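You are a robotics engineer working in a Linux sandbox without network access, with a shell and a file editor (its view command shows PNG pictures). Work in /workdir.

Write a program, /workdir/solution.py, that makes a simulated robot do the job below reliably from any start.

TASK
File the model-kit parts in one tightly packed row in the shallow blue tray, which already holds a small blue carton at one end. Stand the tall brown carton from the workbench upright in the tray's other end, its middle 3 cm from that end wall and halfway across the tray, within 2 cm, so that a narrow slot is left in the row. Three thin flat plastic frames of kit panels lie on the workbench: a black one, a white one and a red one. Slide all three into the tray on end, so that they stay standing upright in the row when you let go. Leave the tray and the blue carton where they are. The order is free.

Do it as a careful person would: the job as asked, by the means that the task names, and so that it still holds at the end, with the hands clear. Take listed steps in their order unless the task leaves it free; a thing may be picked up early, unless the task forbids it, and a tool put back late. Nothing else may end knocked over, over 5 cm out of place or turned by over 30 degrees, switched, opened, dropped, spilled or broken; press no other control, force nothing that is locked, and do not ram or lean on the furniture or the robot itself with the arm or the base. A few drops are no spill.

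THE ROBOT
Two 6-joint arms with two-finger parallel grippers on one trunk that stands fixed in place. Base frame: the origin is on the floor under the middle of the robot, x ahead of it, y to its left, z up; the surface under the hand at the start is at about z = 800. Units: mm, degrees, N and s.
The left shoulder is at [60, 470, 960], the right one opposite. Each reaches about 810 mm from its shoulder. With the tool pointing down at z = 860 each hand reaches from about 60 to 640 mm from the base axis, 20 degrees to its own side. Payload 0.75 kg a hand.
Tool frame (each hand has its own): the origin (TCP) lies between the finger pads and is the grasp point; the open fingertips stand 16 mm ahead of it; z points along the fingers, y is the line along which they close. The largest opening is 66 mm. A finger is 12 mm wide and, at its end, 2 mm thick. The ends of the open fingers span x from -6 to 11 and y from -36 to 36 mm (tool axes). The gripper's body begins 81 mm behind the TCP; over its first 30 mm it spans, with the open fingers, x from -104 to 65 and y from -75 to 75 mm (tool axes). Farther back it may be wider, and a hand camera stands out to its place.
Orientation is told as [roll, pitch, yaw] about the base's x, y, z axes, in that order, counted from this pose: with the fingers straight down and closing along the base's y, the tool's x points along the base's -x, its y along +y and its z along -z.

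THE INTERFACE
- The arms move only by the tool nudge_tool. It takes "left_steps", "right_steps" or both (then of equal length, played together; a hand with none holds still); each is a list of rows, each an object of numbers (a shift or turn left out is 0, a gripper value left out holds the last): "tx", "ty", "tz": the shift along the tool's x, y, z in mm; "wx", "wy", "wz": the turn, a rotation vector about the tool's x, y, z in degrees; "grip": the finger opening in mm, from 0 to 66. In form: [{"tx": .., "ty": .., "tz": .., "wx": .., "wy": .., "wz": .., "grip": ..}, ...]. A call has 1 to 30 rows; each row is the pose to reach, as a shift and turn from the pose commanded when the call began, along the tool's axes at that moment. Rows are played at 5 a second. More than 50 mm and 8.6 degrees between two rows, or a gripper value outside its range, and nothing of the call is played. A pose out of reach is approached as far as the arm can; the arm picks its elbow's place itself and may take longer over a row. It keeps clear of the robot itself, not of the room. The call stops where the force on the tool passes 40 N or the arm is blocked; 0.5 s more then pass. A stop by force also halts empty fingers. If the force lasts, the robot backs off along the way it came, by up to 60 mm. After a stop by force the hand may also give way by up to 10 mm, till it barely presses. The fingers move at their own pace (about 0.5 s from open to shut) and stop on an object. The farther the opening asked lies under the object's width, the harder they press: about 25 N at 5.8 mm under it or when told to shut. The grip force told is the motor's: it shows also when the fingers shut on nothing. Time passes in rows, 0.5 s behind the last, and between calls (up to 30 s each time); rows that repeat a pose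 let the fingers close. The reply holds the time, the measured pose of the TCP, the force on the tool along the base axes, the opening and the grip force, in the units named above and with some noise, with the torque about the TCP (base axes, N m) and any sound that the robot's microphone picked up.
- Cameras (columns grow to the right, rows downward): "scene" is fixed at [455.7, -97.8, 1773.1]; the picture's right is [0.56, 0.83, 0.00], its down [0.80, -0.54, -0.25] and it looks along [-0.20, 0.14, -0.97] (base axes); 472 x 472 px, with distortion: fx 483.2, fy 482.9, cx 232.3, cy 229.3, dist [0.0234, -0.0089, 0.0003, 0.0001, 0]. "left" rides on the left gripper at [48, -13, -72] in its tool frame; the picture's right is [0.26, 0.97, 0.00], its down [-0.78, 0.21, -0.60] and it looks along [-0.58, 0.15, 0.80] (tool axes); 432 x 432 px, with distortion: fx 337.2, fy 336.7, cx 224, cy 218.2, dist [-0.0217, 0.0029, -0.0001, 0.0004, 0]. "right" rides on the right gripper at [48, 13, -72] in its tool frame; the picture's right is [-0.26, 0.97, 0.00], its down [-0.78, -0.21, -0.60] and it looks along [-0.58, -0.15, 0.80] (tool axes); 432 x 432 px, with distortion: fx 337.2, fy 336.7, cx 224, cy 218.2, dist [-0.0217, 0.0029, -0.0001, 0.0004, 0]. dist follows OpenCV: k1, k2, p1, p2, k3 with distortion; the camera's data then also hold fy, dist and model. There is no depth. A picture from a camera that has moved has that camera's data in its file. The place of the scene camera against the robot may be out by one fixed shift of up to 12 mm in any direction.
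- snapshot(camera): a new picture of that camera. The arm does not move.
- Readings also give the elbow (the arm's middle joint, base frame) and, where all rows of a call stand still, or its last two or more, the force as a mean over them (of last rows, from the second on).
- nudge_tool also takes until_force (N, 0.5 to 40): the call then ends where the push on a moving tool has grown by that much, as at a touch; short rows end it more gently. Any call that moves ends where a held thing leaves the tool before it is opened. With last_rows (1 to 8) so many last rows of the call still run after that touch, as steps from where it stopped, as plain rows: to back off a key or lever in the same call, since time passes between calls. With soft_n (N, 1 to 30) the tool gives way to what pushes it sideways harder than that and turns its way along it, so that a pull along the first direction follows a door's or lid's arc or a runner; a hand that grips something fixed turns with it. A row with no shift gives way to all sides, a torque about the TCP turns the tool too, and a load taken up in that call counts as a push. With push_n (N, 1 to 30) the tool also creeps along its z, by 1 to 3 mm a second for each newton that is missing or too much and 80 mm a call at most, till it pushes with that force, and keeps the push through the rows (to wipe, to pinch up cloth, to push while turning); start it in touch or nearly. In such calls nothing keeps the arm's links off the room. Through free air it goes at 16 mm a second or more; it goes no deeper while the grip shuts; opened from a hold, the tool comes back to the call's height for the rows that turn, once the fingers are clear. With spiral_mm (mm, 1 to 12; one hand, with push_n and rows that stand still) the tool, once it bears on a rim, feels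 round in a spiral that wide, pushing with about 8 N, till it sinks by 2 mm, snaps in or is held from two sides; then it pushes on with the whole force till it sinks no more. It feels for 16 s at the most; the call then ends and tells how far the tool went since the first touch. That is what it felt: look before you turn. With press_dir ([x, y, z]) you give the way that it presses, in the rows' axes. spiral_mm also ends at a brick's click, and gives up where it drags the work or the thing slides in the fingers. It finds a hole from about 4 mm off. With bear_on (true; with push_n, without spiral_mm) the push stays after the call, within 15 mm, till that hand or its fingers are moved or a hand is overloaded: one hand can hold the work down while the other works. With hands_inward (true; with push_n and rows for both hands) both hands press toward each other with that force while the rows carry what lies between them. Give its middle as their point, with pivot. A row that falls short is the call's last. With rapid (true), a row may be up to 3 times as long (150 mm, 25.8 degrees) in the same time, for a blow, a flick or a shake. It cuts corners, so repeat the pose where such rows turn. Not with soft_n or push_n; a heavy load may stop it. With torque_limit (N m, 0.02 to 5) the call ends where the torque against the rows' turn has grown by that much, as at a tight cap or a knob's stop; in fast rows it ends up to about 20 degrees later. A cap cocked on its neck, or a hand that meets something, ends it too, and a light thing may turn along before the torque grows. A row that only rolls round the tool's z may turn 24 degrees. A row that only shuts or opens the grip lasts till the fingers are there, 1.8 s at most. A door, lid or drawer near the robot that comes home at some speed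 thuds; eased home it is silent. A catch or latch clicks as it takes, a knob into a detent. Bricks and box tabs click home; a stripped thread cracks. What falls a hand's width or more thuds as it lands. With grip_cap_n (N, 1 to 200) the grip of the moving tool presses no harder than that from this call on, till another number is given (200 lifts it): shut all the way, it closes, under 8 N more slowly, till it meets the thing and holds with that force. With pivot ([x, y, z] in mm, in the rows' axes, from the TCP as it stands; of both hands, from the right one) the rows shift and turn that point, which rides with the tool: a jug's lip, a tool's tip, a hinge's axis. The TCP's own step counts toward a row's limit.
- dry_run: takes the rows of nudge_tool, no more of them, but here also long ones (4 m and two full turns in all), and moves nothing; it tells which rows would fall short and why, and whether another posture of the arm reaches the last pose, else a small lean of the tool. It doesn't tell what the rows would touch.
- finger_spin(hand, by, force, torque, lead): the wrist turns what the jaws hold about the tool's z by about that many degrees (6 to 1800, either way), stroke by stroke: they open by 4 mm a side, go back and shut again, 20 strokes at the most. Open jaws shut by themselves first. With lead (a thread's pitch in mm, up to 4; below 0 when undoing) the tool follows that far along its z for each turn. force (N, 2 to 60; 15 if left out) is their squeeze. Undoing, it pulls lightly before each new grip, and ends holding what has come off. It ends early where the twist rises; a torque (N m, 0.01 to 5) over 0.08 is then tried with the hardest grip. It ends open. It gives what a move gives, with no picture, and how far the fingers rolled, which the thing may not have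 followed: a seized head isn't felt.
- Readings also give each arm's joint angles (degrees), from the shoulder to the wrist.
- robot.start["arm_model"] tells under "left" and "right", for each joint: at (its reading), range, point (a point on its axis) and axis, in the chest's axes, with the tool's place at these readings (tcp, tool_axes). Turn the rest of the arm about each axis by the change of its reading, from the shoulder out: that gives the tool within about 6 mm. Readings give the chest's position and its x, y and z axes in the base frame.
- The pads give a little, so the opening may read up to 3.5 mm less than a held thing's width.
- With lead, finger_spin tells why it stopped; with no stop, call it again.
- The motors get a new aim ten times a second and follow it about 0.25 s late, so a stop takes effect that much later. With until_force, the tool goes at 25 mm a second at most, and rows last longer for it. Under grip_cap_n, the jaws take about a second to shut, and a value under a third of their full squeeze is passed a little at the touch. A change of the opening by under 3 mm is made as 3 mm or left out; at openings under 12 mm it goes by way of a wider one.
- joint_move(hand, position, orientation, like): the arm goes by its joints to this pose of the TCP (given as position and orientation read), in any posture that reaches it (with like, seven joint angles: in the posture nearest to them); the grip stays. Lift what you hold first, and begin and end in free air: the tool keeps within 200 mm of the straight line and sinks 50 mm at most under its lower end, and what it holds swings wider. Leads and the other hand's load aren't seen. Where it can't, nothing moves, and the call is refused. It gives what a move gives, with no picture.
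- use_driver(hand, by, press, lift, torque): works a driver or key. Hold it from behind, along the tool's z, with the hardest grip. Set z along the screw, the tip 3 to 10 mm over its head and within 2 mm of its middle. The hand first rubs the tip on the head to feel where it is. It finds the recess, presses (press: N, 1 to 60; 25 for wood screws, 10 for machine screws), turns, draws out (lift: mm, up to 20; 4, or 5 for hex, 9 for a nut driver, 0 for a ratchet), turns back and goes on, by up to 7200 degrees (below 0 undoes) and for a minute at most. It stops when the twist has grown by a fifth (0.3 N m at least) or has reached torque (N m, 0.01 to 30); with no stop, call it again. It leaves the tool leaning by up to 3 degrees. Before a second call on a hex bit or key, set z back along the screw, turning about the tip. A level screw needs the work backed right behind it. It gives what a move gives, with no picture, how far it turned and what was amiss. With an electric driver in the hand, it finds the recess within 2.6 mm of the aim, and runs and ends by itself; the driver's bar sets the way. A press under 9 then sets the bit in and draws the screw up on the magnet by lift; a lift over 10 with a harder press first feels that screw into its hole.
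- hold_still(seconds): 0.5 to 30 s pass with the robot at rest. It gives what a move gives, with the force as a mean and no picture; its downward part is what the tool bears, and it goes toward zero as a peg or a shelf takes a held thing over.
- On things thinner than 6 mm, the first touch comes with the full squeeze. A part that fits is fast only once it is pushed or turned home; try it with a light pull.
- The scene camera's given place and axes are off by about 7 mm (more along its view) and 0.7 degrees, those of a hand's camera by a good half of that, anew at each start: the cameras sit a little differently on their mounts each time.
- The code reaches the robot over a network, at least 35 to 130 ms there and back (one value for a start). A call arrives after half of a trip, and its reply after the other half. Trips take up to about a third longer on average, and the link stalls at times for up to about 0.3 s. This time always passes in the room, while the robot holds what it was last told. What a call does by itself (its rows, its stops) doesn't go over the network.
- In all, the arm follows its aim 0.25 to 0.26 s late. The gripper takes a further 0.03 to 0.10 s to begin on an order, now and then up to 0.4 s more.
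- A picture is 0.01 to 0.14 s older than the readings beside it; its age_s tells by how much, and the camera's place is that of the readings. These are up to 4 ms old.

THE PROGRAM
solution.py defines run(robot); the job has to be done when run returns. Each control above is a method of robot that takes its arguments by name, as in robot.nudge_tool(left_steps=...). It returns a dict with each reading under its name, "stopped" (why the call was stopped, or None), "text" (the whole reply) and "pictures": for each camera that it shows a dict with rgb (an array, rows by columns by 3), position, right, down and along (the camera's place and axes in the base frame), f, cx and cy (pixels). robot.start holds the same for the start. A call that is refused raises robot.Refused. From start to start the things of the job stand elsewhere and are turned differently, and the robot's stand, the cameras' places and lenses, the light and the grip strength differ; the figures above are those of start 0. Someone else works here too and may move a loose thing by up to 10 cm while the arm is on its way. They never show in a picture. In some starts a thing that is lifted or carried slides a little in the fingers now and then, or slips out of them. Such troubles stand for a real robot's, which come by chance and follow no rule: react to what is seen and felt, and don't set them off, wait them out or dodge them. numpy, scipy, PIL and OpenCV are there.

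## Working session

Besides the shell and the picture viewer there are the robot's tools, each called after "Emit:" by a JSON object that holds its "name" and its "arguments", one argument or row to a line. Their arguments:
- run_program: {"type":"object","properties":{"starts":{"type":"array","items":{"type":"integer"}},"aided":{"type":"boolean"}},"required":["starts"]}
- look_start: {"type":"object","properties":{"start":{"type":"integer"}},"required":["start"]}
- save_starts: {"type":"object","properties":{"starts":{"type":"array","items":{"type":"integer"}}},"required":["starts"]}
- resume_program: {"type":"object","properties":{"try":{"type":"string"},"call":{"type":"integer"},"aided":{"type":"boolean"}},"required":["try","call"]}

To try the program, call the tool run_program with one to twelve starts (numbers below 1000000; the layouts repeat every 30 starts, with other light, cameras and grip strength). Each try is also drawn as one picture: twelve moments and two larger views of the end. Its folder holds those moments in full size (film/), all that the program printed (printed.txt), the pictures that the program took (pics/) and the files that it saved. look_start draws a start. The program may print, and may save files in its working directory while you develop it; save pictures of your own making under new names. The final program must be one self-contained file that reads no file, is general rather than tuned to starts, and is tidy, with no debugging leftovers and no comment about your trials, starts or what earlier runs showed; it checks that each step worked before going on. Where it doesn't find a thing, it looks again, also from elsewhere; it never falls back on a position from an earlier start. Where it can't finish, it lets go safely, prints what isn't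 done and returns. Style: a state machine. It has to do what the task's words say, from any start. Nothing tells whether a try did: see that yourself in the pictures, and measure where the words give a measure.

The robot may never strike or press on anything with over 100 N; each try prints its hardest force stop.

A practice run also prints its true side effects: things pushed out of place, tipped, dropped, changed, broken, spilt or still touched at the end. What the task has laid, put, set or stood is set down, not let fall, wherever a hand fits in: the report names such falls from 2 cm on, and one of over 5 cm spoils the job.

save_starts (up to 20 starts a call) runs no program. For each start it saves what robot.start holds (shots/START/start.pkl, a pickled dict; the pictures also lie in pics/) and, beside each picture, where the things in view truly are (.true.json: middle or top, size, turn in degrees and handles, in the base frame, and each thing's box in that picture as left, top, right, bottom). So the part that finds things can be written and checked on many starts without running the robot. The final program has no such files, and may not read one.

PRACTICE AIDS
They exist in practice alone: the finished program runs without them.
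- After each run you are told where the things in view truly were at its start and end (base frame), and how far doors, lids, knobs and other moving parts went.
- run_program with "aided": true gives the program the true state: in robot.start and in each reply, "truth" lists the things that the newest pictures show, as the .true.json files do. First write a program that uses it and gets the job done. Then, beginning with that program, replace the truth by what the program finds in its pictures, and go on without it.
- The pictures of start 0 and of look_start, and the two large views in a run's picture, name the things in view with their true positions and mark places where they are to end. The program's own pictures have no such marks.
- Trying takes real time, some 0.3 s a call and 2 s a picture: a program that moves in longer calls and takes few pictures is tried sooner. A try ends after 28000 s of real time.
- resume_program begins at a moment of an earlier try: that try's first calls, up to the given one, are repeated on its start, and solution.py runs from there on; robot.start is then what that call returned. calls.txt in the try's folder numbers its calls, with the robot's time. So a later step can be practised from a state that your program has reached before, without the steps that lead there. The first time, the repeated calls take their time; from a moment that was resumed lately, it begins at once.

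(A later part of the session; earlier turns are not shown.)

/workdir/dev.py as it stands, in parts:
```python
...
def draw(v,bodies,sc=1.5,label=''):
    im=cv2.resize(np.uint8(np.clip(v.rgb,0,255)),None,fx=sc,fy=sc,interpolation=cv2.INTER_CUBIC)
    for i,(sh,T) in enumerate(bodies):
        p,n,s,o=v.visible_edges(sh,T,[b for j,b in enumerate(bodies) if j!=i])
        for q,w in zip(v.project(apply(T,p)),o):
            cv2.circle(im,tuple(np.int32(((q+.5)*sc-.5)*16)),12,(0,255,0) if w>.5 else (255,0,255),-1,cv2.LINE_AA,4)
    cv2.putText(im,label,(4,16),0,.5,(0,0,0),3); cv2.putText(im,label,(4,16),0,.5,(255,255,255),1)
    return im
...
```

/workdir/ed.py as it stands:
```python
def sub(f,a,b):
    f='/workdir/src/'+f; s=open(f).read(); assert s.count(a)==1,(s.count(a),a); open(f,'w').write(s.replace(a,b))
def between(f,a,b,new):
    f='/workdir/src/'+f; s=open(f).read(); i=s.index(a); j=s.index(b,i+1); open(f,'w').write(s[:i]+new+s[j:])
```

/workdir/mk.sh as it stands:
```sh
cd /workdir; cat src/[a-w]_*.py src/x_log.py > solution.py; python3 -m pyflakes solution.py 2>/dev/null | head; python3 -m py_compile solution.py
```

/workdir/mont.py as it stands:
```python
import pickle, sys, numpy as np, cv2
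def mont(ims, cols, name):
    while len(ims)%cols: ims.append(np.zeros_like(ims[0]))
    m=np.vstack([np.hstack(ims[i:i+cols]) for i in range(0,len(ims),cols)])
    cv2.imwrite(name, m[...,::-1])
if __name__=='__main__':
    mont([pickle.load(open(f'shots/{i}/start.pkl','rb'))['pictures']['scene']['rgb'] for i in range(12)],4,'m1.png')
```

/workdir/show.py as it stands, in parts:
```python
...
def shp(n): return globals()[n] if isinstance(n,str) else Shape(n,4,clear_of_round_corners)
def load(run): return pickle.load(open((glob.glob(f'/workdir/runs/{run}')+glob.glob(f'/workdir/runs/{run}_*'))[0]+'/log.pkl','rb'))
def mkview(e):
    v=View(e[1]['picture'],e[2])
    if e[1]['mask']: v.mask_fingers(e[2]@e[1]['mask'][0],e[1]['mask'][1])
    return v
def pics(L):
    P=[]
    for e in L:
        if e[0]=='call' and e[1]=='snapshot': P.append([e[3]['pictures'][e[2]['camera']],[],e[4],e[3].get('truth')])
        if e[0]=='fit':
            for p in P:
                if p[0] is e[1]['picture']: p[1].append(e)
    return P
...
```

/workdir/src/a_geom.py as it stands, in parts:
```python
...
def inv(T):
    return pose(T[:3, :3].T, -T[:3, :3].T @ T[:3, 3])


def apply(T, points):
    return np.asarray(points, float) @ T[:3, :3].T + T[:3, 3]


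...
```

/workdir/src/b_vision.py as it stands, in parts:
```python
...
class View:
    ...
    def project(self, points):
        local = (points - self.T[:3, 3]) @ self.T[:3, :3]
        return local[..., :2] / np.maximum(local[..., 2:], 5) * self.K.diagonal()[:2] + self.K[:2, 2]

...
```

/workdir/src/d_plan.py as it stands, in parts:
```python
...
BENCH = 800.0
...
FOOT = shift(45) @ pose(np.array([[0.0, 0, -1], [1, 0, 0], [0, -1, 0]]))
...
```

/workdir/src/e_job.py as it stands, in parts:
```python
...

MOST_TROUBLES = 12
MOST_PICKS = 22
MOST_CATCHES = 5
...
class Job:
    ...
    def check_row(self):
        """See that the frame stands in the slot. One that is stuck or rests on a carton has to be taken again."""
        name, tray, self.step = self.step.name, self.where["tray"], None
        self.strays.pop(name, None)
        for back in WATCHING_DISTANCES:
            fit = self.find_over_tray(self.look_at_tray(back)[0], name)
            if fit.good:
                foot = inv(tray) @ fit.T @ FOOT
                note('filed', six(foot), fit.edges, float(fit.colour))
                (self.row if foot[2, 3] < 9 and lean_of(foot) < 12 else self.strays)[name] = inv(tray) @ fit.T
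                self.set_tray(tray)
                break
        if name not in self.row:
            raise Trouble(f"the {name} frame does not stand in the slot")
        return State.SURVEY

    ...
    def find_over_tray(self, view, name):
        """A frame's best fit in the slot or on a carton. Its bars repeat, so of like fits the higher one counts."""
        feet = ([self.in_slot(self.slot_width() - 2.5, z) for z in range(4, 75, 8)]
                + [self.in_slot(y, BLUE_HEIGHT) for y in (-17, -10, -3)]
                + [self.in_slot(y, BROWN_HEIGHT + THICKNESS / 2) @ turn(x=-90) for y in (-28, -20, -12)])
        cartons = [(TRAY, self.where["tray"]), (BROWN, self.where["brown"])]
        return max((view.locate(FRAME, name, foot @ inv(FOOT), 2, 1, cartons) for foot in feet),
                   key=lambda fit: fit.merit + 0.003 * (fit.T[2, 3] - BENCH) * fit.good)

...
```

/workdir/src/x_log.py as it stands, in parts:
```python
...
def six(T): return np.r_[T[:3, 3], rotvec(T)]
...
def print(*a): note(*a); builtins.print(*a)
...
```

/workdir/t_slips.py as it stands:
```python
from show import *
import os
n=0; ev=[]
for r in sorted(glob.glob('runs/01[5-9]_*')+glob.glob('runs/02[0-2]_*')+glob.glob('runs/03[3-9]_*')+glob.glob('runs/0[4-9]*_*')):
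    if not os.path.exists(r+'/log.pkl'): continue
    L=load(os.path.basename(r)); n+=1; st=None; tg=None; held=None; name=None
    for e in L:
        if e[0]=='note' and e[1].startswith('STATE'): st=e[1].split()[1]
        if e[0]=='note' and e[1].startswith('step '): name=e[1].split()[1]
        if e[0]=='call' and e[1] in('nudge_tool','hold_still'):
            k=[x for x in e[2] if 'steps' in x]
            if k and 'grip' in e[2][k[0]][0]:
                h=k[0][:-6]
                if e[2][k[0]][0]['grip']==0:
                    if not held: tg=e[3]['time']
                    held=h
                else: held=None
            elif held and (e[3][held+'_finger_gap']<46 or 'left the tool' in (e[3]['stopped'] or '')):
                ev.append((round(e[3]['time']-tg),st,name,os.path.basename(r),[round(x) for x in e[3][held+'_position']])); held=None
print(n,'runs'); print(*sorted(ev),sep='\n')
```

```bash
cd /workdir && python3 t_slips.py | grep 037; python3 show.py 037_start210 | cut -c1-160 | tail -22; cat jobof.py; cat dev.py
```

```text
(2, 'GRASP', 'red', '037_start207', [327, 134, 847])
(2, 'GRASP', 'red', '037_start210', [297, 148, 851])
(2, 'GRASP', 'red', '037_start211', [297, 141, 850])
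(2, 'GRASP', 'white', '037_start208', [309, 125, 845])
(3, 'GRASP', 'red', '037_start207', [286, 154, 848])
(5, 'OFFER_FRAME', 'white', '037_start205', [312, 152, 889])
(6, 'OFFER_FRAME', 'red', '037_start205', [272, 145, 899])
(7, 'OFFER_FRAME', 'red', '037_start211', [283, 135, 920])
(8, 'OFFER_FRAME', 'white', '037_start208', [340, 99, 952])
(9, 'OFFER_FRAME', 'red', '037_start207', [311, 93, 964])
(10, 'OFFER_FRAME', 'red', '037_start205', [294, 79, 964])
#72 c366 <red 0.90 0.97> | hold [1.8 -0.2 -3.5 -0.2 4.1 -0.2] <blue 0.95 0.98> | [1.1 0.3 1.1] | edge -0.15 3.29 | foot [3.9 3.3 78.9 0. -0.8 -0.1]
#73 c374 <red 0.90 0.96> | hold [1.8 -0.3 -3.5 -0.2 4. -0.2] <blue 0.95 0.96> | [0.8 0.3 1.2] | edge -0.18 2.60 | foot [0.4 2.9 77.8 0.3 -0.4 -0.1] | SLIDE_FRAM
#74 c379 <red 0.88 0.98> | hold [1.5 -0.2 -3.4 -0.2 4.3 -0.2] <blue 0.91 0.97> | [0.6 0.3 1.2] | edge -0.20 2.30 | foot [-0.2 3.8 71.6 0.6 -0.4 0.1]
#75 c384 <red 0.90 0.98> | hold [1.7 -0.3 -3.4 -0.2 4.1 -0.2] <blue 0.88 0.97> | [0.9 0.1 1.3] | edge -0.45 1.34 | foot [1.6 3.1 66.3 -0.1 -0.2 -0.1]
#76 c394 <red 0.84 0.95> | hold [1.7 -0.2 -3.4 -0.2 4. -0.2] <blue 0.81 0.96> | [1.1 -0.1 1.5] | edge -0.28 1.29 | foot [1.7 2.9 42.9 0. -0. -0.5]
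#77 c403 <red 0.79 0.98> | hold [1.5 -0.2 -3.4 -0.1 4.3 -0.1] <blue 0.91 0.97> | [1.1 0.2 1.6] | edge -0.06 1.55 | foot [1.3 2.9 21.5 0.1 -0.4 -0. ]
#78 c411 <red 0.88 0.87> | hold [-0.1 -0.3 -4.2 -0.3 6.7 -0.3] <blue 0.95 0.96> | [1.1 0.4 2.1] | edge 0.08 5.08 | foot [-0.1 6.3 6.5 2.8 -0.1 0.2]
#79 c418 <red 0.78 0.95> | hold [-2.4 -0.6 -4.4 -0. 7.1 -1. ] <blue 0.95 0.96> | [1.2 0.4 2.1] | edge -0.01 3.62 | foot [0.4 4.9 6.3 0.7 0.3 -0.3] | CATCH [0. 4
#80 c426 <red 0.85 0.94> | hold [-1.9 -0.7 -4.6 -0.8 7.2 -1.6] <blue 0.92 0.97> | [0.8 0.2 1.9] | edge 0.00 3.10 | foot [-1.2 4.4 8.6 0. 0.6 0.6] | CATCH [-0. 5
#81 c432 <red 0.79 0.94> | hold [-1.5 -0.7 -4.4 -0.7 5.9 -0.9] <blue 0.91 0.96> | [0.5 0.4 1.7] | edge -0.01 1.74 | foot [0.6 3.1 9.9 -0.6 -0.9 -0.2]
#82 c441 <red 0.87 0.90> | hold [-2.1 -0.6 -4.8 -0.1 7.3 -0.8] <blue 0.87 0.95> | [0.5 0.5 1.5] | edge -0.27 4.37 | foot [2.1 5.9 5.1 2.2 -0.3 -0.5] | RELEASE_F
#83 c448 <blue 0.92 0.91> | [-1. 2.7 1.4] <red 0.53 0.97> <red 0.62 0.68> <red 0.54 0.48> <red 0.50 0.40> <red 0.45 0.34> <red 0.41 0.43> <red 0.36 0.24> <red 0
#84 c451 | PLAN | step red right OFFER_FRAME 0.15 30 None | APPROACH
#85 c455 <red 0.80 0.00> | APPROACH: the right camera does not show the red one where it was | RECOVER | CHECK_ROW
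#86 c461 <blue 0.92 0.93> | [-0.9 2.8 1.2] <red 0.54 0.97> <red 0.64 0.66> <red 0.53 0.50> <red 0.47 0.48> <red 0.41 0.49> <red 0.34 0.36> <red 0.35 0.25> <red 
#87 c464 | PLAN | step red right OFFER_FRAME 0.15 30 None | APPROACH
#88 c468 <red 0.72 0.00> | APPROACH: the right camera does not show the red one where it was | RECOVER | CHECK_ROW
#89 c474 <blue 0.92 0.86> | [-1. 2.8 1.6] <red 0.52 0.97> <red 0.64 0.66> <red 0.50 0.45> <red 0.56 0.35> <red 0.49 0.32> <red 0.38 0.38> <red 0.35 0.23> <red 0
#90 c477 | PLAN | step red right OFFER_FRAME 0.16 30 None | APPROACH
#91 c481 <red 0.82 0.00> | APPROACH: the right camera does not show the red one where it was | RECOVER | CHECK_ROW
#92 c487 <blue 0.91 0.80> | [-0.9 2.5 1.3] <red 0.59 0.97> <red 0.62 0.68> <red 0.52 0.54> <red 0.43 0.48> <red 0.43 0.49> <red 0.33 0.38> <red 0.37 0.25> <red 
#93 c490 | PLAN | The row is complete.
from show import *
def jobof(st):
    d=dict(st[3]); s=Job.__new__(Job); s.arms=[Arm.__new__(Arm) for _ in HANDS]
    for a,v in zip(s.arms,d.pop('arms')): a.__dict__.update(v)
    get=lambda h:h and s.arms[HANDS.index(h)]
    s.__dict__.update(d); s.filer,s.helper=get(d['filer']),get(d['helper'])
    if s.step: s.step=Step(**{**s.step,'arm':get(s.step['arm']),'then':State[s.step['then']]})
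    return s
import pickle, json, glob, time, sys
for f in sorted(glob.glob('/workdir/src/[a-z]_*.py')):
    if not f.split('/')[-1].startswith(('x_','z_')): exec(compile(open(f).read(),f,'exec'))
from mont import mont
np.set_printoptions(precision=1,suppress=True,linewidth=200)
def rpose(r,h): return pose(Rotation.from_euler('xyz', r[h+'_orientation'], degrees=True).as_matrix() @ FINGERS_DOWN, r[h+'_position'])
def draw(v,bodies,sc=1.5,label=''):
    im=cv2.resize(np.uint8(np.clip(v.rgb,0,255)),None,fx=sc,fy=sc,interpolation=cv2.INTER_CUBIC)
    for i,(sh,T) in enumerate(bodies):
        p,n,s,o=v.visible_edges(sh,T,[b for j,b in enumerate(bodies) if j!=i])
        for q,w in zip(v.project(apply(T,p)),o):
            cv2.circle(im,tuple(np.int32(((q+.5)*sc-.5)*16)),12,(0,255,0) if w>.5 else (255,0,255),-1,cv2.LINE_AA,4)
    cv2.putText(im,label,(4,16),0,.5,(0,0,0),3); cv2.putText(im,label,(4,16),0,.5,(255,255,255),1)
    return im
def true_poses(things):
    out={}
    things=[t for t in things if 'centre' in t]
    for t in things:
        c=t['centre']
        if 'ballast' in t['name']: out['brown']=shift(c[0],c[1],c[2]-45)@turn(z=t['yaw'])
        if 'diodes' in t['name']: out['blue']=shift(c[0],c[1],804)@turn(z=t['yaw']+90)
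        if 'parts tray' in t['name']: out['tray']=shift(c[0],c[1],800)@turn(z=t['yaw']+90)
    fr=sorted([t for t in things if 'sprue' in t['name']],key=lambda t:t['centre'][1])
    for n,t in zip(('black','white','red'),fr): out[n]=shift(*t['centre'][:2],801.5)@turn(z=t['yaw']+90)
    return out
def truth(i): return true_poses(json.load(open(f'/workdir/shots/{i%30}/pics/000_scene.true.json'))['things'])
def shot(i): return pickle.load(open(f'/workdir/shots/{i}/start.pkl','rb'))
def six(T): return np.r_[T[:3,3],rotvec(T)]
def note(*a): pass
```

```bash
cd /workdir && python3 t_slips.py | grep -v -E "03[56]_"
```

```text
133 runs
(1, 'RECOVER', 'brown', '022_start82', [382, 70, 872])
(1, 'RECOVER', 'brown', '022_start82', [382, 71, 873])
(1, 'RECOVER', 'brown', '022_start82', [383, 72, 873])
(1, 'RECOVER', 'brown', '022_start82', [399, 138, 883])
(1, 'RECOVER', 'brown', '022_start82', [420, 71, 869])
(2, 'GRASP', 'black', '015_start9', [470, -330, 842])
(2, 'GRASP', 'black', '021_start64', [270, -25, 851])
(2, 'GRASP', 'brown', '018_start26', [396, 200, 922])
(2, 'GRASP', 'brown', '019_start51', [367, 115, 926])
(2, 'GRASP', 'brown', '021_start70', [305, 224, 922])
(2, 'GRASP', 'brown', '033_start92', [411, 167, 922])
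(2, 'GRASP', 'red', '016_start15', [286, 143, 842])
(2, 'GRASP', 'red', '016_start15', [287, 141, 839])
(2, 'GRASP', 'red', '017_start18', [396, 139, 843])
(2, 'GRASP', 'red', '017_start23', [289, 132, 850])
(2, 'GRASP', 'red', '022_start77', [326, 116, 847])
(2, 'GRASP', 'red', '022_start78', [308, 110, 844])
(2, 'GRASP', 'red', '037_start207', [327, 134, 847])
(2, 'GRASP', 'red', '037_start210', [297, 148, 851])
(2, 'GRASP', 'red', '037_start211', [297, 141, 850])
(2, 'GRASP', 'white', '015_start8', [254, 157, 840])
(2, 'GRASP', 'white', '017_start18', [270, 10, 846])
(2, 'GRASP', 'white', '037_start208', [309, 125, 845])
(3, 'GRASP', 'black', '018_start4', [300, -5, 847])
(3, 'GRASP', 'brown', '020_start56', [396, 195, 924])
(3, 'GRASP', 'brown', '021_start64', [434, 341, 920])
(3, 'GRASP', 'brown', '033_start84', [304, 246, 924])
(3, 'GRASP', 'brown', '034_start96', [440, 102, 924])
(3, 'GRASP', 'red', '021_start61', [286, 151, 851])
(3, 'GRASP', 'red', '037_start207', [286, 154, 848])
(3, 'GRASP', 'white', '019_start41', [283, 29, 844])
(3, 'GRASP', 'white', '021_start62', [263, 23, 840])
(4, 'STAND_CARTON', 'brown', '015_start8', [425, 73, 962])
(4, 'STAND_CARTON', 'brown', '016_start8', [422, 35, 959])
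(4, 'STAND_CARTON', 'brown', '022_start82', [402, -2, 936])
(5, 'GRASP', 'black', '021_start61', [332, -262, 840])
(5, 'OFFER_FRAME', 'white', '037_start205', [312, 152, 889])
(6, 'OFFER_FRAME', 'black', '017_start17', [449, -269, 882])
(6, 'OFFER_FRAME', 'black', '018_start4', [272, -33, 884])
(6, 'OFFER_FRAME', 'black', '020_start52', [371, -236, 854])
(6, 'OFFER_FRAME', 'black', '021_start70', [324, -185, 885])
(6, 'OFFER_FRAME', 'red', '037_start205', [272, 145, 899])
(6, 'OFFER_FRAME', 'white', '015_start9', [327, 32, 964])
(6, 'OFFER_FRAME', 'white', '018_start4', [299, 114, 891])
(6, 'OFFER_FRAME', 'white', '034_start98', [330, 70, 923])
(7, 'OFFER_FRAME', 'black', '020_start56', [325, -291, 872])
(7, 'OFFER_FRAME', 'red', '020_start46', [344, 103, 940])
(7, 'OFFER_FRAME', 'red', '037_start211', [283, 135, 920])
(7, 'OFFER_FRAME', 'white', '018_start0', [302, 93, 997])
(7, 'OFFER_FRAME', 'white', '018_start26', [328, 90, 951])
(8, 'LAY_DOWN', 'red', '034_start88', [288, 214, 859])
(8, 'OFFER_FRAME', 'black', '017_start17', [446, -267, 902])
(8, 'OFFER_FRAME', 'black', '020_start52', [387, -234, 889])
(8, 'OFFER_FRAME', 'white', '037_start208', [340, 99, 952])
(9, 'OFFER_FRAME', 'red', '037_start207', [311, 93, 964])
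(10, 'OFFER_FRAME', 'red', '037_start205', [294, 79, 964])
(11, 'LAY_DOWN', 'brown', '033_start84', [302, 252, 914])
(17, 'AIM_FRAME', 'white', '019_start47', [408, -115, 972])
(17, 'LAY_DOWN', 'red', '033_start93', [330, 162, 821])
(21, 'LAY_DOWN', 'white', '021_start63', [286, 163, 825])
(25, 'AIM_FRAME', 'white', '017_start18', [450, -112, 969])
(34, 'SLIDE_FRAME', 'red', '019_start42', [462, -69, 942])
(46, 'SLIDE_FRAME', 'black', '033_start94', [402, -13, 924])
(106, 'SLIDE_FRAME', 'red', '015_start8', [411, -89, 897])
```

```bash
cd /workdir && python3 show.py 037_start205 | cut -c1-260 | grep -B4 -E "left the tool"
```

```text
#45 c230 <white 0.94 0.93> | [-1.4 1.6 -0.3]
#46 c233 <white 0.94 0.94> | [-0.7 1.1 -0.5] | miss [-0.7 2.5 16.8 -0. 0.3 -0.2]
#47 c236 <white 0.93 0.89> | [-0.9 1.1 -0.6] | miss [1. 1. 1.1 0.3 -0.1 -0.2] | GRASP
#48 c239 <white 0.89 0.86> | [-1.1 1.4 -0.5] | touch [1.3 0.1 1. 0.3 -0.4 0.2] 0.65
#49 c243 <white 0.90 0.93> | hold [-0.5 -0.3 -0.6 0.1 0.4 -0.5] | OFFER_FRAME STOP 244 stopped in row 5 (right hand): the held thing left the tool; the commanded pose is now the measured one | OFFER_FRAME: stopped in row 5 (right hand): the held thing left the
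--
#72 c364 <red 0.93 1.00> | [-0.1 0.5 -0.4]
#73 c367 <red 0.93 1.00> | [0.1 0.5 -0.4] | miss [-1.4 1.7 17.2 0.1 0.2 0. ]
#74 c370 <red 0.93 1.00> | [0.2 0.9 -0.6] | miss [1.5 -0.6 0.7 -0.2 -0.1 0.1] | GRASP
#75 c373 <red 0.87 1.00> | [-0.1 0.4 -0.4] | touch [1.1 -1.5 0.8 -0.2 -0.2 -0.1] 0.71
#76 c377 <red 0.87 1.00> | hold [-1.1 0. -0.6 -0.1 -0.1 0. ] | OFFER_FRAME STOP 379 stopped in row 1 (right hand): the held thing left the tool; the commanded pose is now the measured one | OFFER_FRAME: stopped in row 1 (right hand): the held thing left the to
--
#84 c423 <red 0.92 1.00> | [0.2 0.5 -0.6]
#85 c426 <red 0.92 1.00> | [-0. 0.7 -0.1] | miss [-2. 2.3 14.8 -0.1 0.5 0.1]
#86 c429 <red 0.91 1.00> | [0.2 0.7 -0.4] | miss [0.3 0.4 -0.2 0. 0.4 0. ] | GRASP
#87 c432 <red 0.85 1.00> | [0.1 0.8 -0. ] | touch [2.2 0.5 1. -0.1 -0.6 0.3] 0.61
#88 c436 <red 0.88 1.00> | hold [-2. -0.2 -0.9 -0.1 0.3 -0.2] | OFFER_FRAME STOP 437 stopped in row 7 (right hand): the held thing left the tool; the commanded pose is now the measured one | OFFER_FRAME: stopped in row 7 (right hand): the held thing left the t
```

```bash
cd /workdir && cat > t_grasps.py <<'E'
from show import *
import os,re
for r in sorted(glob.glob(f'runs/{sys.argv[1]}*')):
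    L=load(os.path.basename(r)); print('==',r); st=None; cur=''
    for e in L:
        if e[0]=='note' and e[1].startswith('STATE'): st=e[1].split()[1]
        if e[0]=='note' and e[1].startswith('step '):
            if 'gap' in cur: print(cur)
            w=e[1].split(); cur='  '+' '.join(w[1:6]); nh=0
        if e[0]=='note' and e[1].startswith('touch'): cur+=' h'+e[1].split()[-1]
        if e[0]=='note' and e[1].startswith('hold') and nh==0: cur+=' '+re.sub(r'\s+',' ',e[1]); nh=1
        if e[0]=='call' and e[1]=='nudge_tool':
            k=[x for x in e[2] if 'steps' in x][0]; h=k[:-6]
            if e[2][k][0].get('grip')==0: cur+=f" gap {e[3][h+'_finger_gap']} F {e[3][h+'_finger_force']}"
            if 'left the tool' in (e[3]['stopped'] or ''): cur+=f" SLIP {st} gap {e[3][h+'_finger_gap']} F {e[3][h+'_finger_force']}"
    print(cur)
E
for s in 205 207 208 210 211; do python3 t_grasps.py 037_start$s; done
```

```text
== runs/037_start205
  brown left STAND_CARTON 1.00 25 gap 48.4 F 14.9
  black right OFFER_FRAME 0.97 30 h0.81 gap 54.5 F 8.8 hold [-0.4 -0.3 -0.8 -0. -0.1 -0.4]
  white left LAY_DOWN 0.91 0 h-0.04 gap 54.5 F 9.0 hold [ 0.7 0. 0.2 -0.1 -0.3 -0.3]
  white left LAY_DOWN 0.67 0 h0.29 gap 56.1 F 8.1 gap 54.5 F 7.8 hold [ 1.2 0. 0.1 -0.1 -0. -0.5]
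  white right OFFER_FRAME 0.97 30 h0.65 gap 54.5 F 9.0 hold [-0.5 -0.3 -0.6 0.1 0.4 -0.5] SLIP OFFER_FRAME gap 42.8 F 0.1
  white right OFFER_FRAME 0.97 30 h0.51 gap 54.5 F 9.1 hold [-2. 0.2 -0.7 0.2 0.7 0.2]
  red left LAY_DOWN 0.88 0 h0.03 gap 54.6 F 9.8 hold [ 0.1 -0. -0.1 -0. 0.1 -0.3]
  red right OFFER_FRAME 0.97 30 h0.71 gap 54.5 F 9.1 hold [-1.1 0. -0.6 -0.1 -0.1 0. ] SLIP OFFER_FRAME gap 27.7 F 0.1
  red left LAY_DOWN 0.65 0 h0.06 gap 54.5 F 9.1 hold [-0.6 0. -0.1 0.1 -0. -0.1]
  red right OFFER_FRAME 0.97 30 h0.61 gap 54.5 F 8.0 hold [-2. -0.2 -0.9 -0.1 0.3 -0.2] SLIP OFFER_FRAME gap 31.6 F 0.1
  red right OFFER_FRAME 0.87 25 h0.45 gap 54.5 F 9.1 hold [-1.3 0.1 -0.7 -0. 0.1 0.2]
== runs/037_start207
  brown left STAND_CARTON 1.00 25 gap 48.6 F 15.2
  black right OFFER_FRAME 0.97 30 h1.04 h1.03 gap 54.4 F 9.4 hold [-0.3 -0.2 -0.8 -0.1 -0.4 -0.2]
  white left LAY_DOWN 0.94 0 h-0.01 gap 54.7 F 9.6 hold [ 0.7 -0. 0.1 -0.1 0.2 -0.3]
  white right OFFER_FRAME 0.97 30 h6.63 h0.56 gap 54.4 F 8.3 hold [-0.1 -0. -0.6 0. 0.2 0. ]
  red left LAY_DOWN 0.85 0 h0.03 gap 54.4 F 9.3 hold [-0.4 0.1 -0.1 -0.2 0.1 0.1]
  red right OFFER_FRAME 0.97 30 h0.68 gap 54.4 F 9.6 hold [-2. -1.3 -8.6 0.1 5.6 0.1] SLIP RECOVER gap 9.7 F 0.1
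  red right OFFER_FRAME 0.97 30 h0.78 gap 54.4 F 8.2 hold [-1.3 -0.2 -0.7 -0.1 -0.2 -0.3] SLIP OFFER_FRAME gap 27.0 F 0.0
  red left LAY_DOWN 0.66 0 h-0.05 gap 54.4 F 9.6 hold [-0.7 0. -0.3 -0.6 2.7 -0.2]
  red right OFFER_FRAME 0.97 30 h0.89 gap 54.4 F 8.2 SLIP GRASP gap 37.1 F 0.2
  red right OFFER_FRAME 0.97 30 h0.77 gap 54.4 F 8.6 hold [-1.7 -0.2 -0.8 0. -0.1 -0.4]
  red right OFFER_FRAME 0.97 30 h0.72 gap 54.4 F 8.0 hold [-1.1 -0. -0.8 -0.3 -0.1 -0.1]
== runs/037_start208
  brown left STAND_CARTON 0.97 30 gap 48.6 F 15.1
  black right LAY_DOWN 0.97 0 h0.54 gap 54.7 F 7.9 hold [ 0.2 0. -0.2 0.1 0.1 0.8]
  black right OFFER_FRAME 0.97 30 h0.67 gap 54.5 F 8.6 hold [ 0.4 0.2 -0.9 0.1 -0.1 0.4]
  white left LAY_DOWN 0.96 0 h0.21 gap 56.0 F 9.7 hold [ 0.6 0.2 -0.1 0.2 -0. 1.3]
  white right OFFER_FRAME 0.97 30 h0.55 gap 54.3 F 9.3 hold [-0.3 0. -0.4 0.5 0.3 0.2] SLIP OFFER_FRAME gap 32.1 F 0.2
  white right OFFER_FRAME 0.85 35 h1.24 h0.64 gap 54.5 F 8.4 SLIP GRASP gap 37.6 F 0.1
  white right OFFER_FRAME 0.85 35 h0.68 gap 54.3 F 8.7 hold [-1.5 0.5 -0.6 0.1 0.2 1. ]
  red left LAY_DOWN 0.78 -15 h0.55 gap 54.5 F 9.3 hold [ 0.6 0.1 -0.6 0.2 -0. 0.4]
  red right OFFER_FRAME 0.97 30 h0.74 gap 54.3 F 8.0 hold [ 0.2 0.1 -0.7 0.1 -0.2 0.2]
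== runs/037_start210
  brown left STAND_CARTON 1.00 25 gap 48.5 F 15.3
  black right OFFER_FRAME 0.97 30 h0.57 gap 54.6 F 9.8 hold [ 1.2 0.1 -0.8 -0.1 0.2 0.3]
  white left LAY_DOWN 0.95 0 h-0.21 gap 54.7 F 8.9 hold [-0.4 0.1 0.3 -0.1 0.1 0. ]
  white right OFFER_FRAME 0.97 30 h0.46 gap 54.4 F 8.3 hold [ 1.2 0.1 -0.5 -0.2 0.5 0.3]
  red left LAY_DOWN 0.86 0 h-0.38 gap 59.8 F 7.7 gap 54.6 F 9.7 hold [-1.3 -0.1 0.4 0. -0.2 -0.7]
  red right OFFER_FRAME 0.97 30 h0.54 gap 54.4 F 8.5 SLIP GRASP gap 40.0 F 0.1
  red right OFFER_FRAME 0.97 30 h0.55 gap 54.6 F 8.5 hold [ 1.7 -0.3 -0.4 -0.3 0.1 -0.4]
  red right OFFER_FRAME 0.16 30
== runs/037_start211
  brown left STAND_CARTON 1.00 25 gap 48.8 F 13.6
  black right OFFER_FRAME 0.97 30 h0.87 gap 54.6 F 8.5 hold [ 1.1 0.2 -0.6 -0.1 -0.4 0.3]
  white left LAY_DOWN 0.99 0 h-0.06 gap 54.6 F 8.2 hold [-1.4 -0. 0.2 -0.2 0.3 -0.2]
  white right OFFER_FRAME 0.97 30 h0.50 gap 54.3 F 7.9 hold [ 0.1 0. -0.6 0.2 0.5 0.2]
  red left LAY_DOWN 0.82 0 h0.07 gap 54.8 F 8.4 hold [ 1.7 -0. -0. -0.2 0.1 -0.5]
  red right OFFER_FRAME 0.97 30 h0.63 gap 54.3 F 7.7 SLIP GRASP gap 39.6 F 0.1
  red right OFFER_FRAME 0.97 30 h0.75 gap 54.6 F 8.2 hold [-0.5 -0.1 -1. 0.1 0.1 -0.1] SLIP OFFER_FRAME gap 31.7 F 0.0
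  red right OFFER_FRAME 0.97 30 h0.67 gap 54.3 F 8.2 hold [ 1.2 0.3 -0.7 0.5 -0. 0.4]
```

```bash
cd /workdir && cat > t_crop.py <<'E'
from show import *
ims=[]
for r,i in [a.split(':') for a in sys.argv[1:]]:
    L=load(r); p,fs,n,_=pics(L)[int(i)]
    e=fs[1]; v=mkview(e)
    c=v.project(apply(e[9],(-35,0,0))); c=v.project(e[9][:3,3]+(0,0,35))
    for b in ([],[(shp(e[3]),e[9])]+[(shp(a),T) for a,T in e[8]]):
        im=draw(v,b,4)
        x,y=np.int32(c*4); ims.append(im[max(y-160,0):max(y-160,0)+320,x-260:x+260])
mont(ims,2,'/workdir/m1.png')
E
python3 show.py 037_start214 | grep -n "filed" | cut -c1-40; python3 show.py 037_start215 | grep -n "filed" | cut -c1-40; python3 show.py 037_start206 | grep -n "filed" | cut -c1-40
```

```text
33:#31 c157 <blue 0.91 0.81> | [-0.8 0.8
55:#53 c271 <blue 0.87 0.94> | [-0.7 3.7
76:#74 c381 <blue 0.85 0.96> | [-0.6 6. 
79:#77 c394 <blue 0.86 0.76> | [-0.6 3.4
30:#28 c146 <blue 0.92 0.80> | [1.6 0.8 
51:#49 c256 <blue 0.91 0.95> | [1.4 4.9 
72:#70 c368 <blue 0.93 0.76> | [1.4 1.8 
77:#75 c388 <blue 0.92 0.86> | [2.4 2.6 
30:#28 c144 <blue 0.87 0.96> | [0.4 5.6 
51:#49 c252 <blue 0.93 0.80> | [0.3 0.7 
86:#84 c447 <blue 0.87 0.95> | [1.4 4.4 
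```

```bash
cd /workdir && python3 t_crop.py 037_start210:83 037_start214:74 037_start215:70 037_start206:84
```

```text
(no output)
```

View /workdir/m1.png

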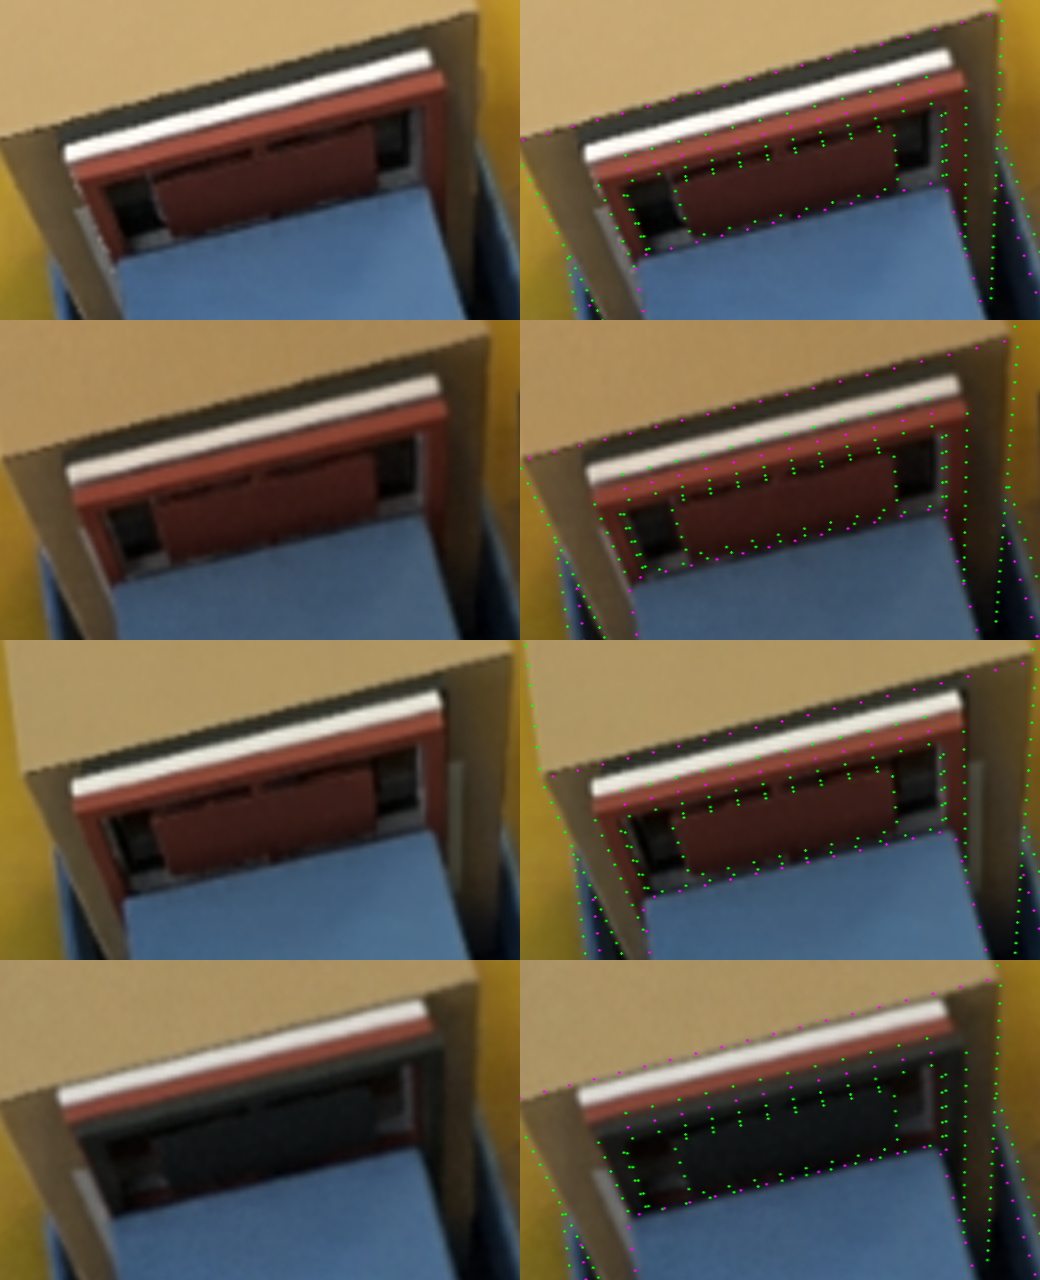

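```bash
cd /workdir && cat > t_rank.py <<'E'
from show import *
import os
D=[]
for r in sorted(glob.glob('runs/03[6-9]_*')+glob.glob('runs/04*')):
    if not os.path.exists(r+'/log.pkl'): continue
    L=load(os.path.basename(r))
    for i,(p,fs,n,tr) in enumerate(pics(L)):
        if len(fs)==16 and fs[0][3]=='TRAY' and fs[1][3]=='FRAME' and len({e[4] for e in fs})==2 and p['rgb'].shape[0]==432:
            tray=fs[0][5]
            rows=np.array([[e[10],e[11],*six(inv(tray)@e[9]@FOOT)] for e in fs[1:]])
            zs=[round(t['centre'][2]-845) for t in tr or [] if 'sprue' in t['name'] and t['centre'][2]>820]
            D.append((os.path.basename(r),i,fs[1][4],rows,zs))
pickle.dump(D,open('/tmp/rank.pkl','wb'))
for r,i,name,rows,zs in D:
    m=rows[:,0]+0.4*rows[:,1]+0.003*rows[:,4]
    o=np.argsort(-m); b=o[0]; other=[k for k in o if abs(rows[k,4]-rows[b,4])>10][0]
    print(r,i,name,zs,'best z %.0f e %.2f c %.2f merit %.2f'%(rows[b,4],rows[b,0],rows[b,1],rows[b,0]+.4*rows[b,1]),'| next z %.0f by %.2f'%(rows[other,4],m[b]-m[other]))
E
python3 t_rank.py
```

```text
036_start0 29 black [4] best z 3 e 0.67 c 0.99 merit 1.07 | next z 14 by 0.16
036_start0 38 white [4, 74] best z 73 e 0.87 c 1.00 merit 1.27 | next z 60 by 0.49
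036_start0 53 white [4, 4] best z 4 e 0.79 c 0.73 merit 1.08 | next z 14 by 0.33
036_start0 75 red [4, 4, 4] best z 4 e 0.74 c 0.97 merit 1.13 | next z 15 by 0.27
036_start1 31 black [4] best z 5 e 0.88 c 0.94 merit 1.26 | next z 16 by 0.14
036_start1 45 white [4, 74] best z 74 e 0.85 c 1.00 merit 1.25 | next z 44 by 0.24
036_start1 60 white [4, 4] best z 4 e 0.93 c 0.61 merit 1.18 | next z 15 by 0.14
036_start1 81 red [4, 4, 4] best z 4 e 0.63 c 0.91 merit 1.00 | next z 92 by 0.00
036_start20 29 black [4] best z 5 e 0.86 c 0.94 merit 1.23 | next z 16 by 0.16
036_start20 50 white [4, 4] best z 6 e 0.93 c 0.54 merit 1.14 | next z 91 by 0.26
036_start20 65 red [4, 4, 50] best z 95 e 0.93 c 0.99 merit 1.32 | next z 49 by 0.73
036_start20 80 red [4, 4, 4] best z 4 e 0.83 c 0.97 merit 1.22 | next z 14 by 0.33
036_start23 28 black [4] best z 4 e 0.79 c 0.92 merit 1.15 | next z 15 by 0.17
036_start23 42 white [4, 50] best z 95 e 0.91 c 0.92 merit 1.28 | next z 28 by 0.58
036_start23 57 white [4, 4] best z 3 e 0.75 c 0.60 merit 0.99 | next z 14 by 0.22
036_start23 80 red [4, 4, 4] best z 4 e 0.62 c 0.97 merit 1.01 | next z 15 by 0.15
036_start4 34 black [4] best z 4 e 0.77 c 1.00 merit 1.17 | next z 15 by 0.05
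036_start4 60 white [4, 4] best z 4 e 0.73 c 0.68 merit 1.00 | next z 21 by 0.25
036_start4 76 red [4, 4, 4] best z 5 e 0.72 c 0.97 merit 1.11 | next z 91 by 0.32
036_start7 32 red [4] best z 5 e 0.69 c 0.83 merit 1.02 | next z 15 by 0.11
036_start7 49 black [4, 4] best z 5 e 0.62 c 0.86 merit 0.96 | next z 91 by 0.13
036_start7 63 white [4, 74, 4] best z 73 e 0.81 c 0.97 merit 1.19 | next z 46 by 0.14
036_start7 80 white [4, 4, 4] best z 5 e 0.81 c 0.56 merit 1.03 | next z 91 by 0.23
036_start8 52 black [4] best z 6 e 0.76 c 0.94 merit 1.14 | next z 90 by 0.25
036_start8 73 white [4, 4] best z 4 e 0.75 c 0.60 merit 0.99 | next z 34 by 0.28
036_start8 89 red [4, 4, 4] best z 3 e 0.79 c 0.96 merit 1.17 | next z 90 by 0.23
036_start9 33 black [4] best z 5 e 0.83 c 0.98 merit 1.23 | next z 15 by 0.15
036_start9 47 white [4, 74] best z 74 e 0.85 c 1.00 merit 1.25 | next z 44 by 0.22
036_start9 62 white [4, 4] best z 3 e 0.87 c 0.57 merit 1.09 | next z 90 by 0.30
036_start9 83 red [4, 4, 4] best z 8 e 0.54 c 0.96 merit 0.93 | next z 92 by 0.19
036_start9 84 red [4, 4, 4] best z 8 e 0.77 c 0.94 merit 1.15 | next z 91 by 0.22
037_start205 28 black [4] best z 3 e 0.81 c 0.99 merit 1.21 | next z 15 by 0.13
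037_start205 64 white [4, 4] best z 4 e 0.96 c 0.55 merit 1.18 | next z 15 by 0.25
037_start205 104 red [4, 4, 4] best z 5 e 0.68 c 0.97 merit 1.07 | next z 90 by 0.16
037_start206 28 white [4] best z 3 e 0.85 c 0.47 merit 1.04 | next z 22 by 0.28
037_start206 49 red [4, 4] best z 5 e 0.76 c 0.92 merit 1.13 | next z 92 by 0.26
037_start206 84 black [4, 4, 4] best z 4 e 0.60 c 0.95 merit 0.98 | next z 89 by 0.16
037_start207 32 black [4] best z 4 e 0.77 c 0.95 merit 1.16 | next z 14 by 0.06
037_start207 54 white [4, 4] best z 4 e 0.81 c 0.44 merit 0.99 | next z 15 by 0.18
037_start207 115 red [4, 4, 4] best z 4 e 0.62 c 0.87 merit 0.97 | next z 90 by 0.07
037_start208 34 black [4] best z 4 e 0.74 c 0.87 merit 1.08 | next z 15 by 0.12
037_start208 67 white [4, 4] best z 4 e 0.92 c 0.44 merit 1.09 | next z 15 by 0.21
037_start208 89 red [4, 4, 4] best z 4 e 0.78 c 0.97 merit 1.17 | next z 91 by 0.26
037_start209 34 black [4] best z 4 e 0.83 c 0.98 merit 1.23 | next z 15 by 0.18
037_start209 55 white [4, 4] best z 6 e 0.90 c 0.41 merit 1.06 | next z 93 by 0.21
037_start209 77 red [4, 4, 4] best z 3 e 0.62 c 1.00 merit 1.02 | next z 89 by 0.13
037_start210 31 black [4] best z 5 e 0.83 c 0.98 merit 1.22 | next z 15 by 0.12
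037_start210 52 white [4, 4] best z 6 e 0.80 c 0.53 merit 1.01 | next z 92 by 0.21
037_start210 83 red [4, 4, 4] best z 4 e 0.53 c 0.97 merit 0.92 | next z 91 by 0.03
037_start210 86 red [4, 4, 4] best z 5 e 0.54 c 0.97 merit 0.93 | next z 91 by 0.03
037_start210 89 red [4, 4, 4] best z 11 e 0.64 c 0.66 merit 0.90 | next z 87 by 0.03
037_start210 92 red [4, 4, 4] best z 4 e 0.59 c 0.97 merit 0.98 | next z 91 by 0.11
037_start211 32 black [4] best z 4 e 0.83 c 0.98 merit 1.23 | next z 16 by 0.18
037_start211 53 white [4, 4] best z 6 e 0.88 c 0.41 merit 1.04 | next z 91 by 0.22
037_start211 90 red [4, 4, 4] best z 4 e 0.69 c 0.97 merit 1.08 | next z 92 by 0.16
037_start212 32 black [4] best z 4 e 0.82 c 0.89 merit 1.18 | next z 15 by 0.10
037_start212 53 white [4, 4] best z 4 e 0.88 c 0.48 merit 1.07 | next z 15 by 0.22
037_start212 74 red [4, 4, 4] best z 5 e 0.77 c 0.97 merit 1.16 | next z 91 by 0.27
037_start213 29 black [4] best z 4 e 0.84 c 0.96 merit 1.23 | next z 16 by 0.17
037_start213 50 white [4, 4] best z 4 e 0.88 c 0.45 merit 1.06 | next z 15 by 0.17
037_start213 72 red [4, 4, 4] best z 5 e 0.72 c 0.99 merit 1.12 | next z 92 by 0.24
037_start214 31 black [4] best z 7 e 0.74 c 0.90 merit 1.09 | next z 91 by 0.21
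037_start214 53 white [4, 4] best z 5 e 0.91 c 0.56 merit 1.14 | next z 90 by 0.30
037_start214 74 red [4, 4, 4] best z 4 e 0.50 c 0.97 merit 0.89 | next z 91 by 0.09
037_start214 77 red [4, 4, 4] best z 5 e 0.60 c 0.97 merit 0.99 | next z 91 by 0.08
037_start215 28 black [4] best z 7 e 0.77 c 0.86 merit 1.11 | next z 91 by 0.19
037_start215 49 white [4, 4] best z 4 e 0.94 c 0.48 merit 1.13 | next z 30 by 0.37
037_start215 70 red [4, 4, 4] best z 10 e 0.57 c 0.97 merit 0.96 | next z 93 by 0.05
037_start215 75 red [4, 4, 4] best z 4 e 0.60 c 1.00 merit 1.00 | next z 90 by 0.15
037_start216 31 white [4] best z 3 e 0.81 c 0.45 merit 0.99 | next z 33 by 0.27
037_start216 53 red [4, 4] best z 4 e 0.77 c 0.90 merit 1.13 | next z 90 by 0.22
037_start216 75 black [4, 4, 4] best z 3 e 0.63 c 0.98 merit 1.02 | next z 92 by 0.11
```

```bash
cd /workdir && cat > /tmp/e.py <<'E'
from ed import *
sub('e_job.py','''            if fit.good:
                foot = inv(tray)''','''            if fit.merit > 0.87:
                foot = inv(tray)''')
sub('e_job.py','foot[2, 3] < 9 and lean_of','foot[2, 3] < 13 and lean_of')
sub('e_job.py','(fit.T[2, 3] - BENCH) * fit.good)','(fit.T[2, 3] - BENCH) * (fit.merit > 1.05))')
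sub('e_job.py','so of like fits the higher one counts','so of two clear fits the higher counts')
sub('e_job.py','MOST_TROUBLES = 12\nMOST_PICKS = 22','MOST_TROUBLES = 16\nMOST_PICKS = 28')
E
PYTHONPATH=. python3 /tmp/e.py && sh mk.sh && cat t_unused.py hook_fdrop.py; python3 show.py 037_start206 | cut -c1-220 | sed -n '58,72p';  python3 show.py 037_start207 | cut -c1-220 | grep -B7 -A2 "SLIDE_FRAME: the"
```

```text
import ast,re,sys,collections
s=open(sys.argv[1]).read(); t=ast.parse(s)
st=collections.Counter(); ld=collections.Counter()
for n in ast.walk(t):
    if isinstance(n,ast.Name): (st if isinstance(n.ctx,ast.Store) else ld)[n.id]+=1
    if isinstance(n,ast.Attribute): (st if isinstance(n.ctx,ast.Store) else ld)[n.attr]+=1
    if isinstance(n,(ast.FunctionDef,ast.ClassDef)): st[n.name]+=1
    if isinstance(n,ast.alias): st[n.asname or n.name]+=1
print('unused',[k for k in st if not ld[k]])
for f in ast.walk(t):
    if isinstance(f,ast.FunctionDef):
        names=[n for n in ast.walk(f) if isinstance(n,ast.Name)]
        l={n.id for n in names if isinstance(n.ctx,ast.Load)}
        u={n.id for n in names if isinstance(n.ctx,ast.Store)}|{a.arg for a in f.args.args}
        if u-l-{'_','self'}: print(f.name,u-l-{'_','self'})
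print('long',[i+1 for i,l in enumerate(s.split('\n')) if len(l)>120])
DONE = []; _of0 = Job.offer_frame; _sl0 = Job.slide_frame; _cr0 = Job.close_row
def _case(s): return DROPS[int(abs(sum(s.robot.start['left_position']) + sum(s.robot.start['right_position'])) * 10) % len(DROPS)]
def _of(self):
    arm = self.step.arm; k, y, z = _case(self)
    if DONE or len(self.row) != k or y is None: return _of0(self)
    DONE.append(1); print('forced drop at', k, y, z, self.step.name)
    self.travel(arm, self.tool_for(-16, 118)); self.watch_foot(4)
    arm.settle(self.in_slot(y, z), self.hold @ FOOT, (3, 1.5, 2))
    arm.grip(58); arm.grip(0 if z > 80 else 62, 10); raise Trouble('dropped')
def _sl(self):
    arm = self.step.arm; k, y, z = _case(self)
    if DONE or len(self.row) != k or y is not None: return _sl0(self)
    DONE.append(1); print('forced drop in slot', k, z, self.step.name)
    arm.sink(self.foot()[2] - 71, self.drag); arm.lower(self.tool_for(2.8, z), self.drag)
    arm.grip(58); arm.grip(0, 10); raise Trouble('dropped')
def _cr(self):
    if _case(self)[1] is not None or len(self.row) != 2: return _cr0(self)
    self.step.arm.line(self.tool_for(2.5, 5.5, lean=-2), mm=2); return State.RELEASE_FRAME
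Job.offer_frame = _of; Job.slide_frame = _sl; Job.close_row = _cr
DROPS = [(2, -16, 118), (3, None, 55), (2, -10, 76), (3, -9, 83), (1, -4, 82.5), (3, None, 40)]
#56 c285 | black [283 -309 106] 0.99 0.87 | PLAN | step black right OFFER_FRAME 0.97 30 None | APPROACH
#57 c289 <black 0.93 0.88> | [1. -7. 0.4]
#58 c292 <black 0.92 0.90> | [0.4 -5.4 -0.9] | miss [-7.5 0. 16.5 0.3 0.4 0.5]
#59 c295 <black 0.91 0.92> | [0.4 -5.2 -0.7] | miss [0.7 0.8 0.9 0.2 0. 0. ] | GRASP
#60 c298 <black 0.85 0.96> | [0.3 -5.2 -0.5] | touch [0.9 -0.2 0.9 -0. -0.1 0. ] 0.87
#61 c304 <black 0.80 0.96> | hold [0.1 -0.2 -1.1 -0.1 -0.1 -0.3] | OFFER_FRAME
#62 c309 <black 0.80 0.99> | hold [-0.1 -0.2 -1. -0. -0. -0.2] <blue 0.94 0.94> | [2.2 2.3 0.7] | foot [-2. -10.1 120.7 0.3 -0.1 -0. ]
#63 c312 <black 0.87 0.99> | hold [-0.4 -0.2 -1.1 -0.1 0.3 -0.2] <blue 0.91 0.95> | [1.6 2.4 0.9] | foot [-0.9 -12.1 84.3 0.5 -0.2 0.2] | AIM_FRAME
#64 c318 <black 0.78 0.99> | hold [-0.6 -0.2 -1.2 -0. 0.8 -0.1] <blue 0.95 0.95> | [2.3 2.4 1.2] | edge -0.36 3.78 | foot [1.2 3.7 79.1 0.2 -0. -0.3] | SLIDE_FRAME
#65 c323 <black 0.85 0.99> | hold [-0.5 -0.2 -1.2 -0.1 0.6 -0.2] <blue 0.96 0.96> | [2. 2.6 1.3] | edge -0.33 2.38 | foot [0.8 4. 70.5 0. 0.1 -0.2]
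#66 c329 <black 0.78 0.95> | hold [-0.2 -0.2 -1. -0.1 0. -0.2] <blue 0.97 0.97> | [2.1 2.3 1.3] | edge -0.30 0.42 | foot? [1.1 1.7 66.6]
#67 c338 <black 0.84 1.00> | hold [-0.3 -0.2 -0.9 0. 0. -0.2] <blue 0.95 0.96> | [2. 2.6 1.8] | edge -0.17 1.15 | foot [1.9 2.6 44.4 -0.1 -0.1 -0.3]
#68 c347 <black 0.87 0.96> | hold [-0.4 -0.2 -1. -0.1 0.2 -0.2] <blue 0.93 0.97> | [2. 2.7 2. ] | edge -0.05 1.56 | foot [0.8 2.9 23.7 0.3 0. 0. ]
#69 c356 <black 0.53 0.88> | hold [-0.3 -0. -1.9 0.1 1.6 0.1] | SLIDE_FRAME: the black frame sits badly in the fingers | RECOVER | LAY_DOWN | down [1.5 -0.3 0.7 -0.1 0.2 0. ] [0.6 -2.4 0.2] | SURVEY
#70 c372 | black [283 -313 106] 0.99 0.87 | PLAN | step black right OFFER_FRAME 0.97 30 None | APPROACH
#92 c442 <red 0.70 0.89> | hold [-1.6 -0.2 -0.8 0.3 -0.1 -0.3] <blue 0.98 0.95> | [1.1 1.4 0.2] | foot [1.3 -11.8 85. 0.2 -0.1 -0.5] | AIM_FRAME
#93 c450 <red 0.74 0.87> | hold [-1.6 -0.2 -0.9 0.2 0. -0.4] <blue 0.94 0.96> | [1.2 1.3 0.3] | edge -0.37 2.04 | foot [-0.8 2.7 77. 0. 0.5 -0.3] | SLIDE_FRAME
#94 c455 <red 0.72 0.89> | hold [-1.5 -0.2 -0.9 0.2 -0.1 -0.3] <blue 0.94 0.97> | [1.5 1.2 0.2] | edge -0.42 1.86 | foot [0.2 3.6 71.1 0.1 0.4 -0.3]
#95 c460 <red 0.73 0.90> | hold [-1.6 -0.2 -0.8 0.2 -0.2 -0.4] <blue 0.97 0.96> | [1.3 1.2 0.2] | edge -0.80 -0.22 | foot? [-0.7 1.1 63.9]
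#96 c470 <red 0.72 0.90> | hold [-1.7 -0.2 -0.9 0.2 0.1 -0.2] <blue 0.91 0.97> | [1.1 1.2 0.8] | edge -0.56 2.34 | foot [0.7 4.2 42.7 0.2 -0.2 0.3] | CATCH [-0.7 5.7 36. ]
#97 c479 <red 0.71 0.86> | hold [-1.4 -0.4 -0.4 0.1 -1. -0.6] <blue 0.91 0.98> | [1.2 1.4 0.6] | edge -0.38 2.73 | foot [-1.3 4.4 38.9 -0. 0.3 0. ]
#98 c491 <red 0.74 0.88> | hold [-3.2 -0.6 0.5 -0.3 -0.4 -1. ] <blue 0.93 0.98> | [1.1 1.3 0.7] | edge -0.39 -0.01 | foot? [-0.1 1.3 19.1]
#99 c500 <red 0.49 0.93> | hold [-3.2 -0.5 -0.5 0.1 0.6 -0.6] | SLIDE_FRAME: the red frame sits badly in the fingers | RECOVER | LAY_DOWN | down [1.6 -2.2 1.7 -0.2 -0.5 -0.1] [-0.5 1.2 1.6] | SURVEY
#100 c517 | red [351 157 61] 0.93 0.81 | PLAN | step red right OFFER_FRAME 0.97 30 None | APPROACH
#101 c521 <red 0.82 0.95> | [-0.6 0.4 0.1]
```

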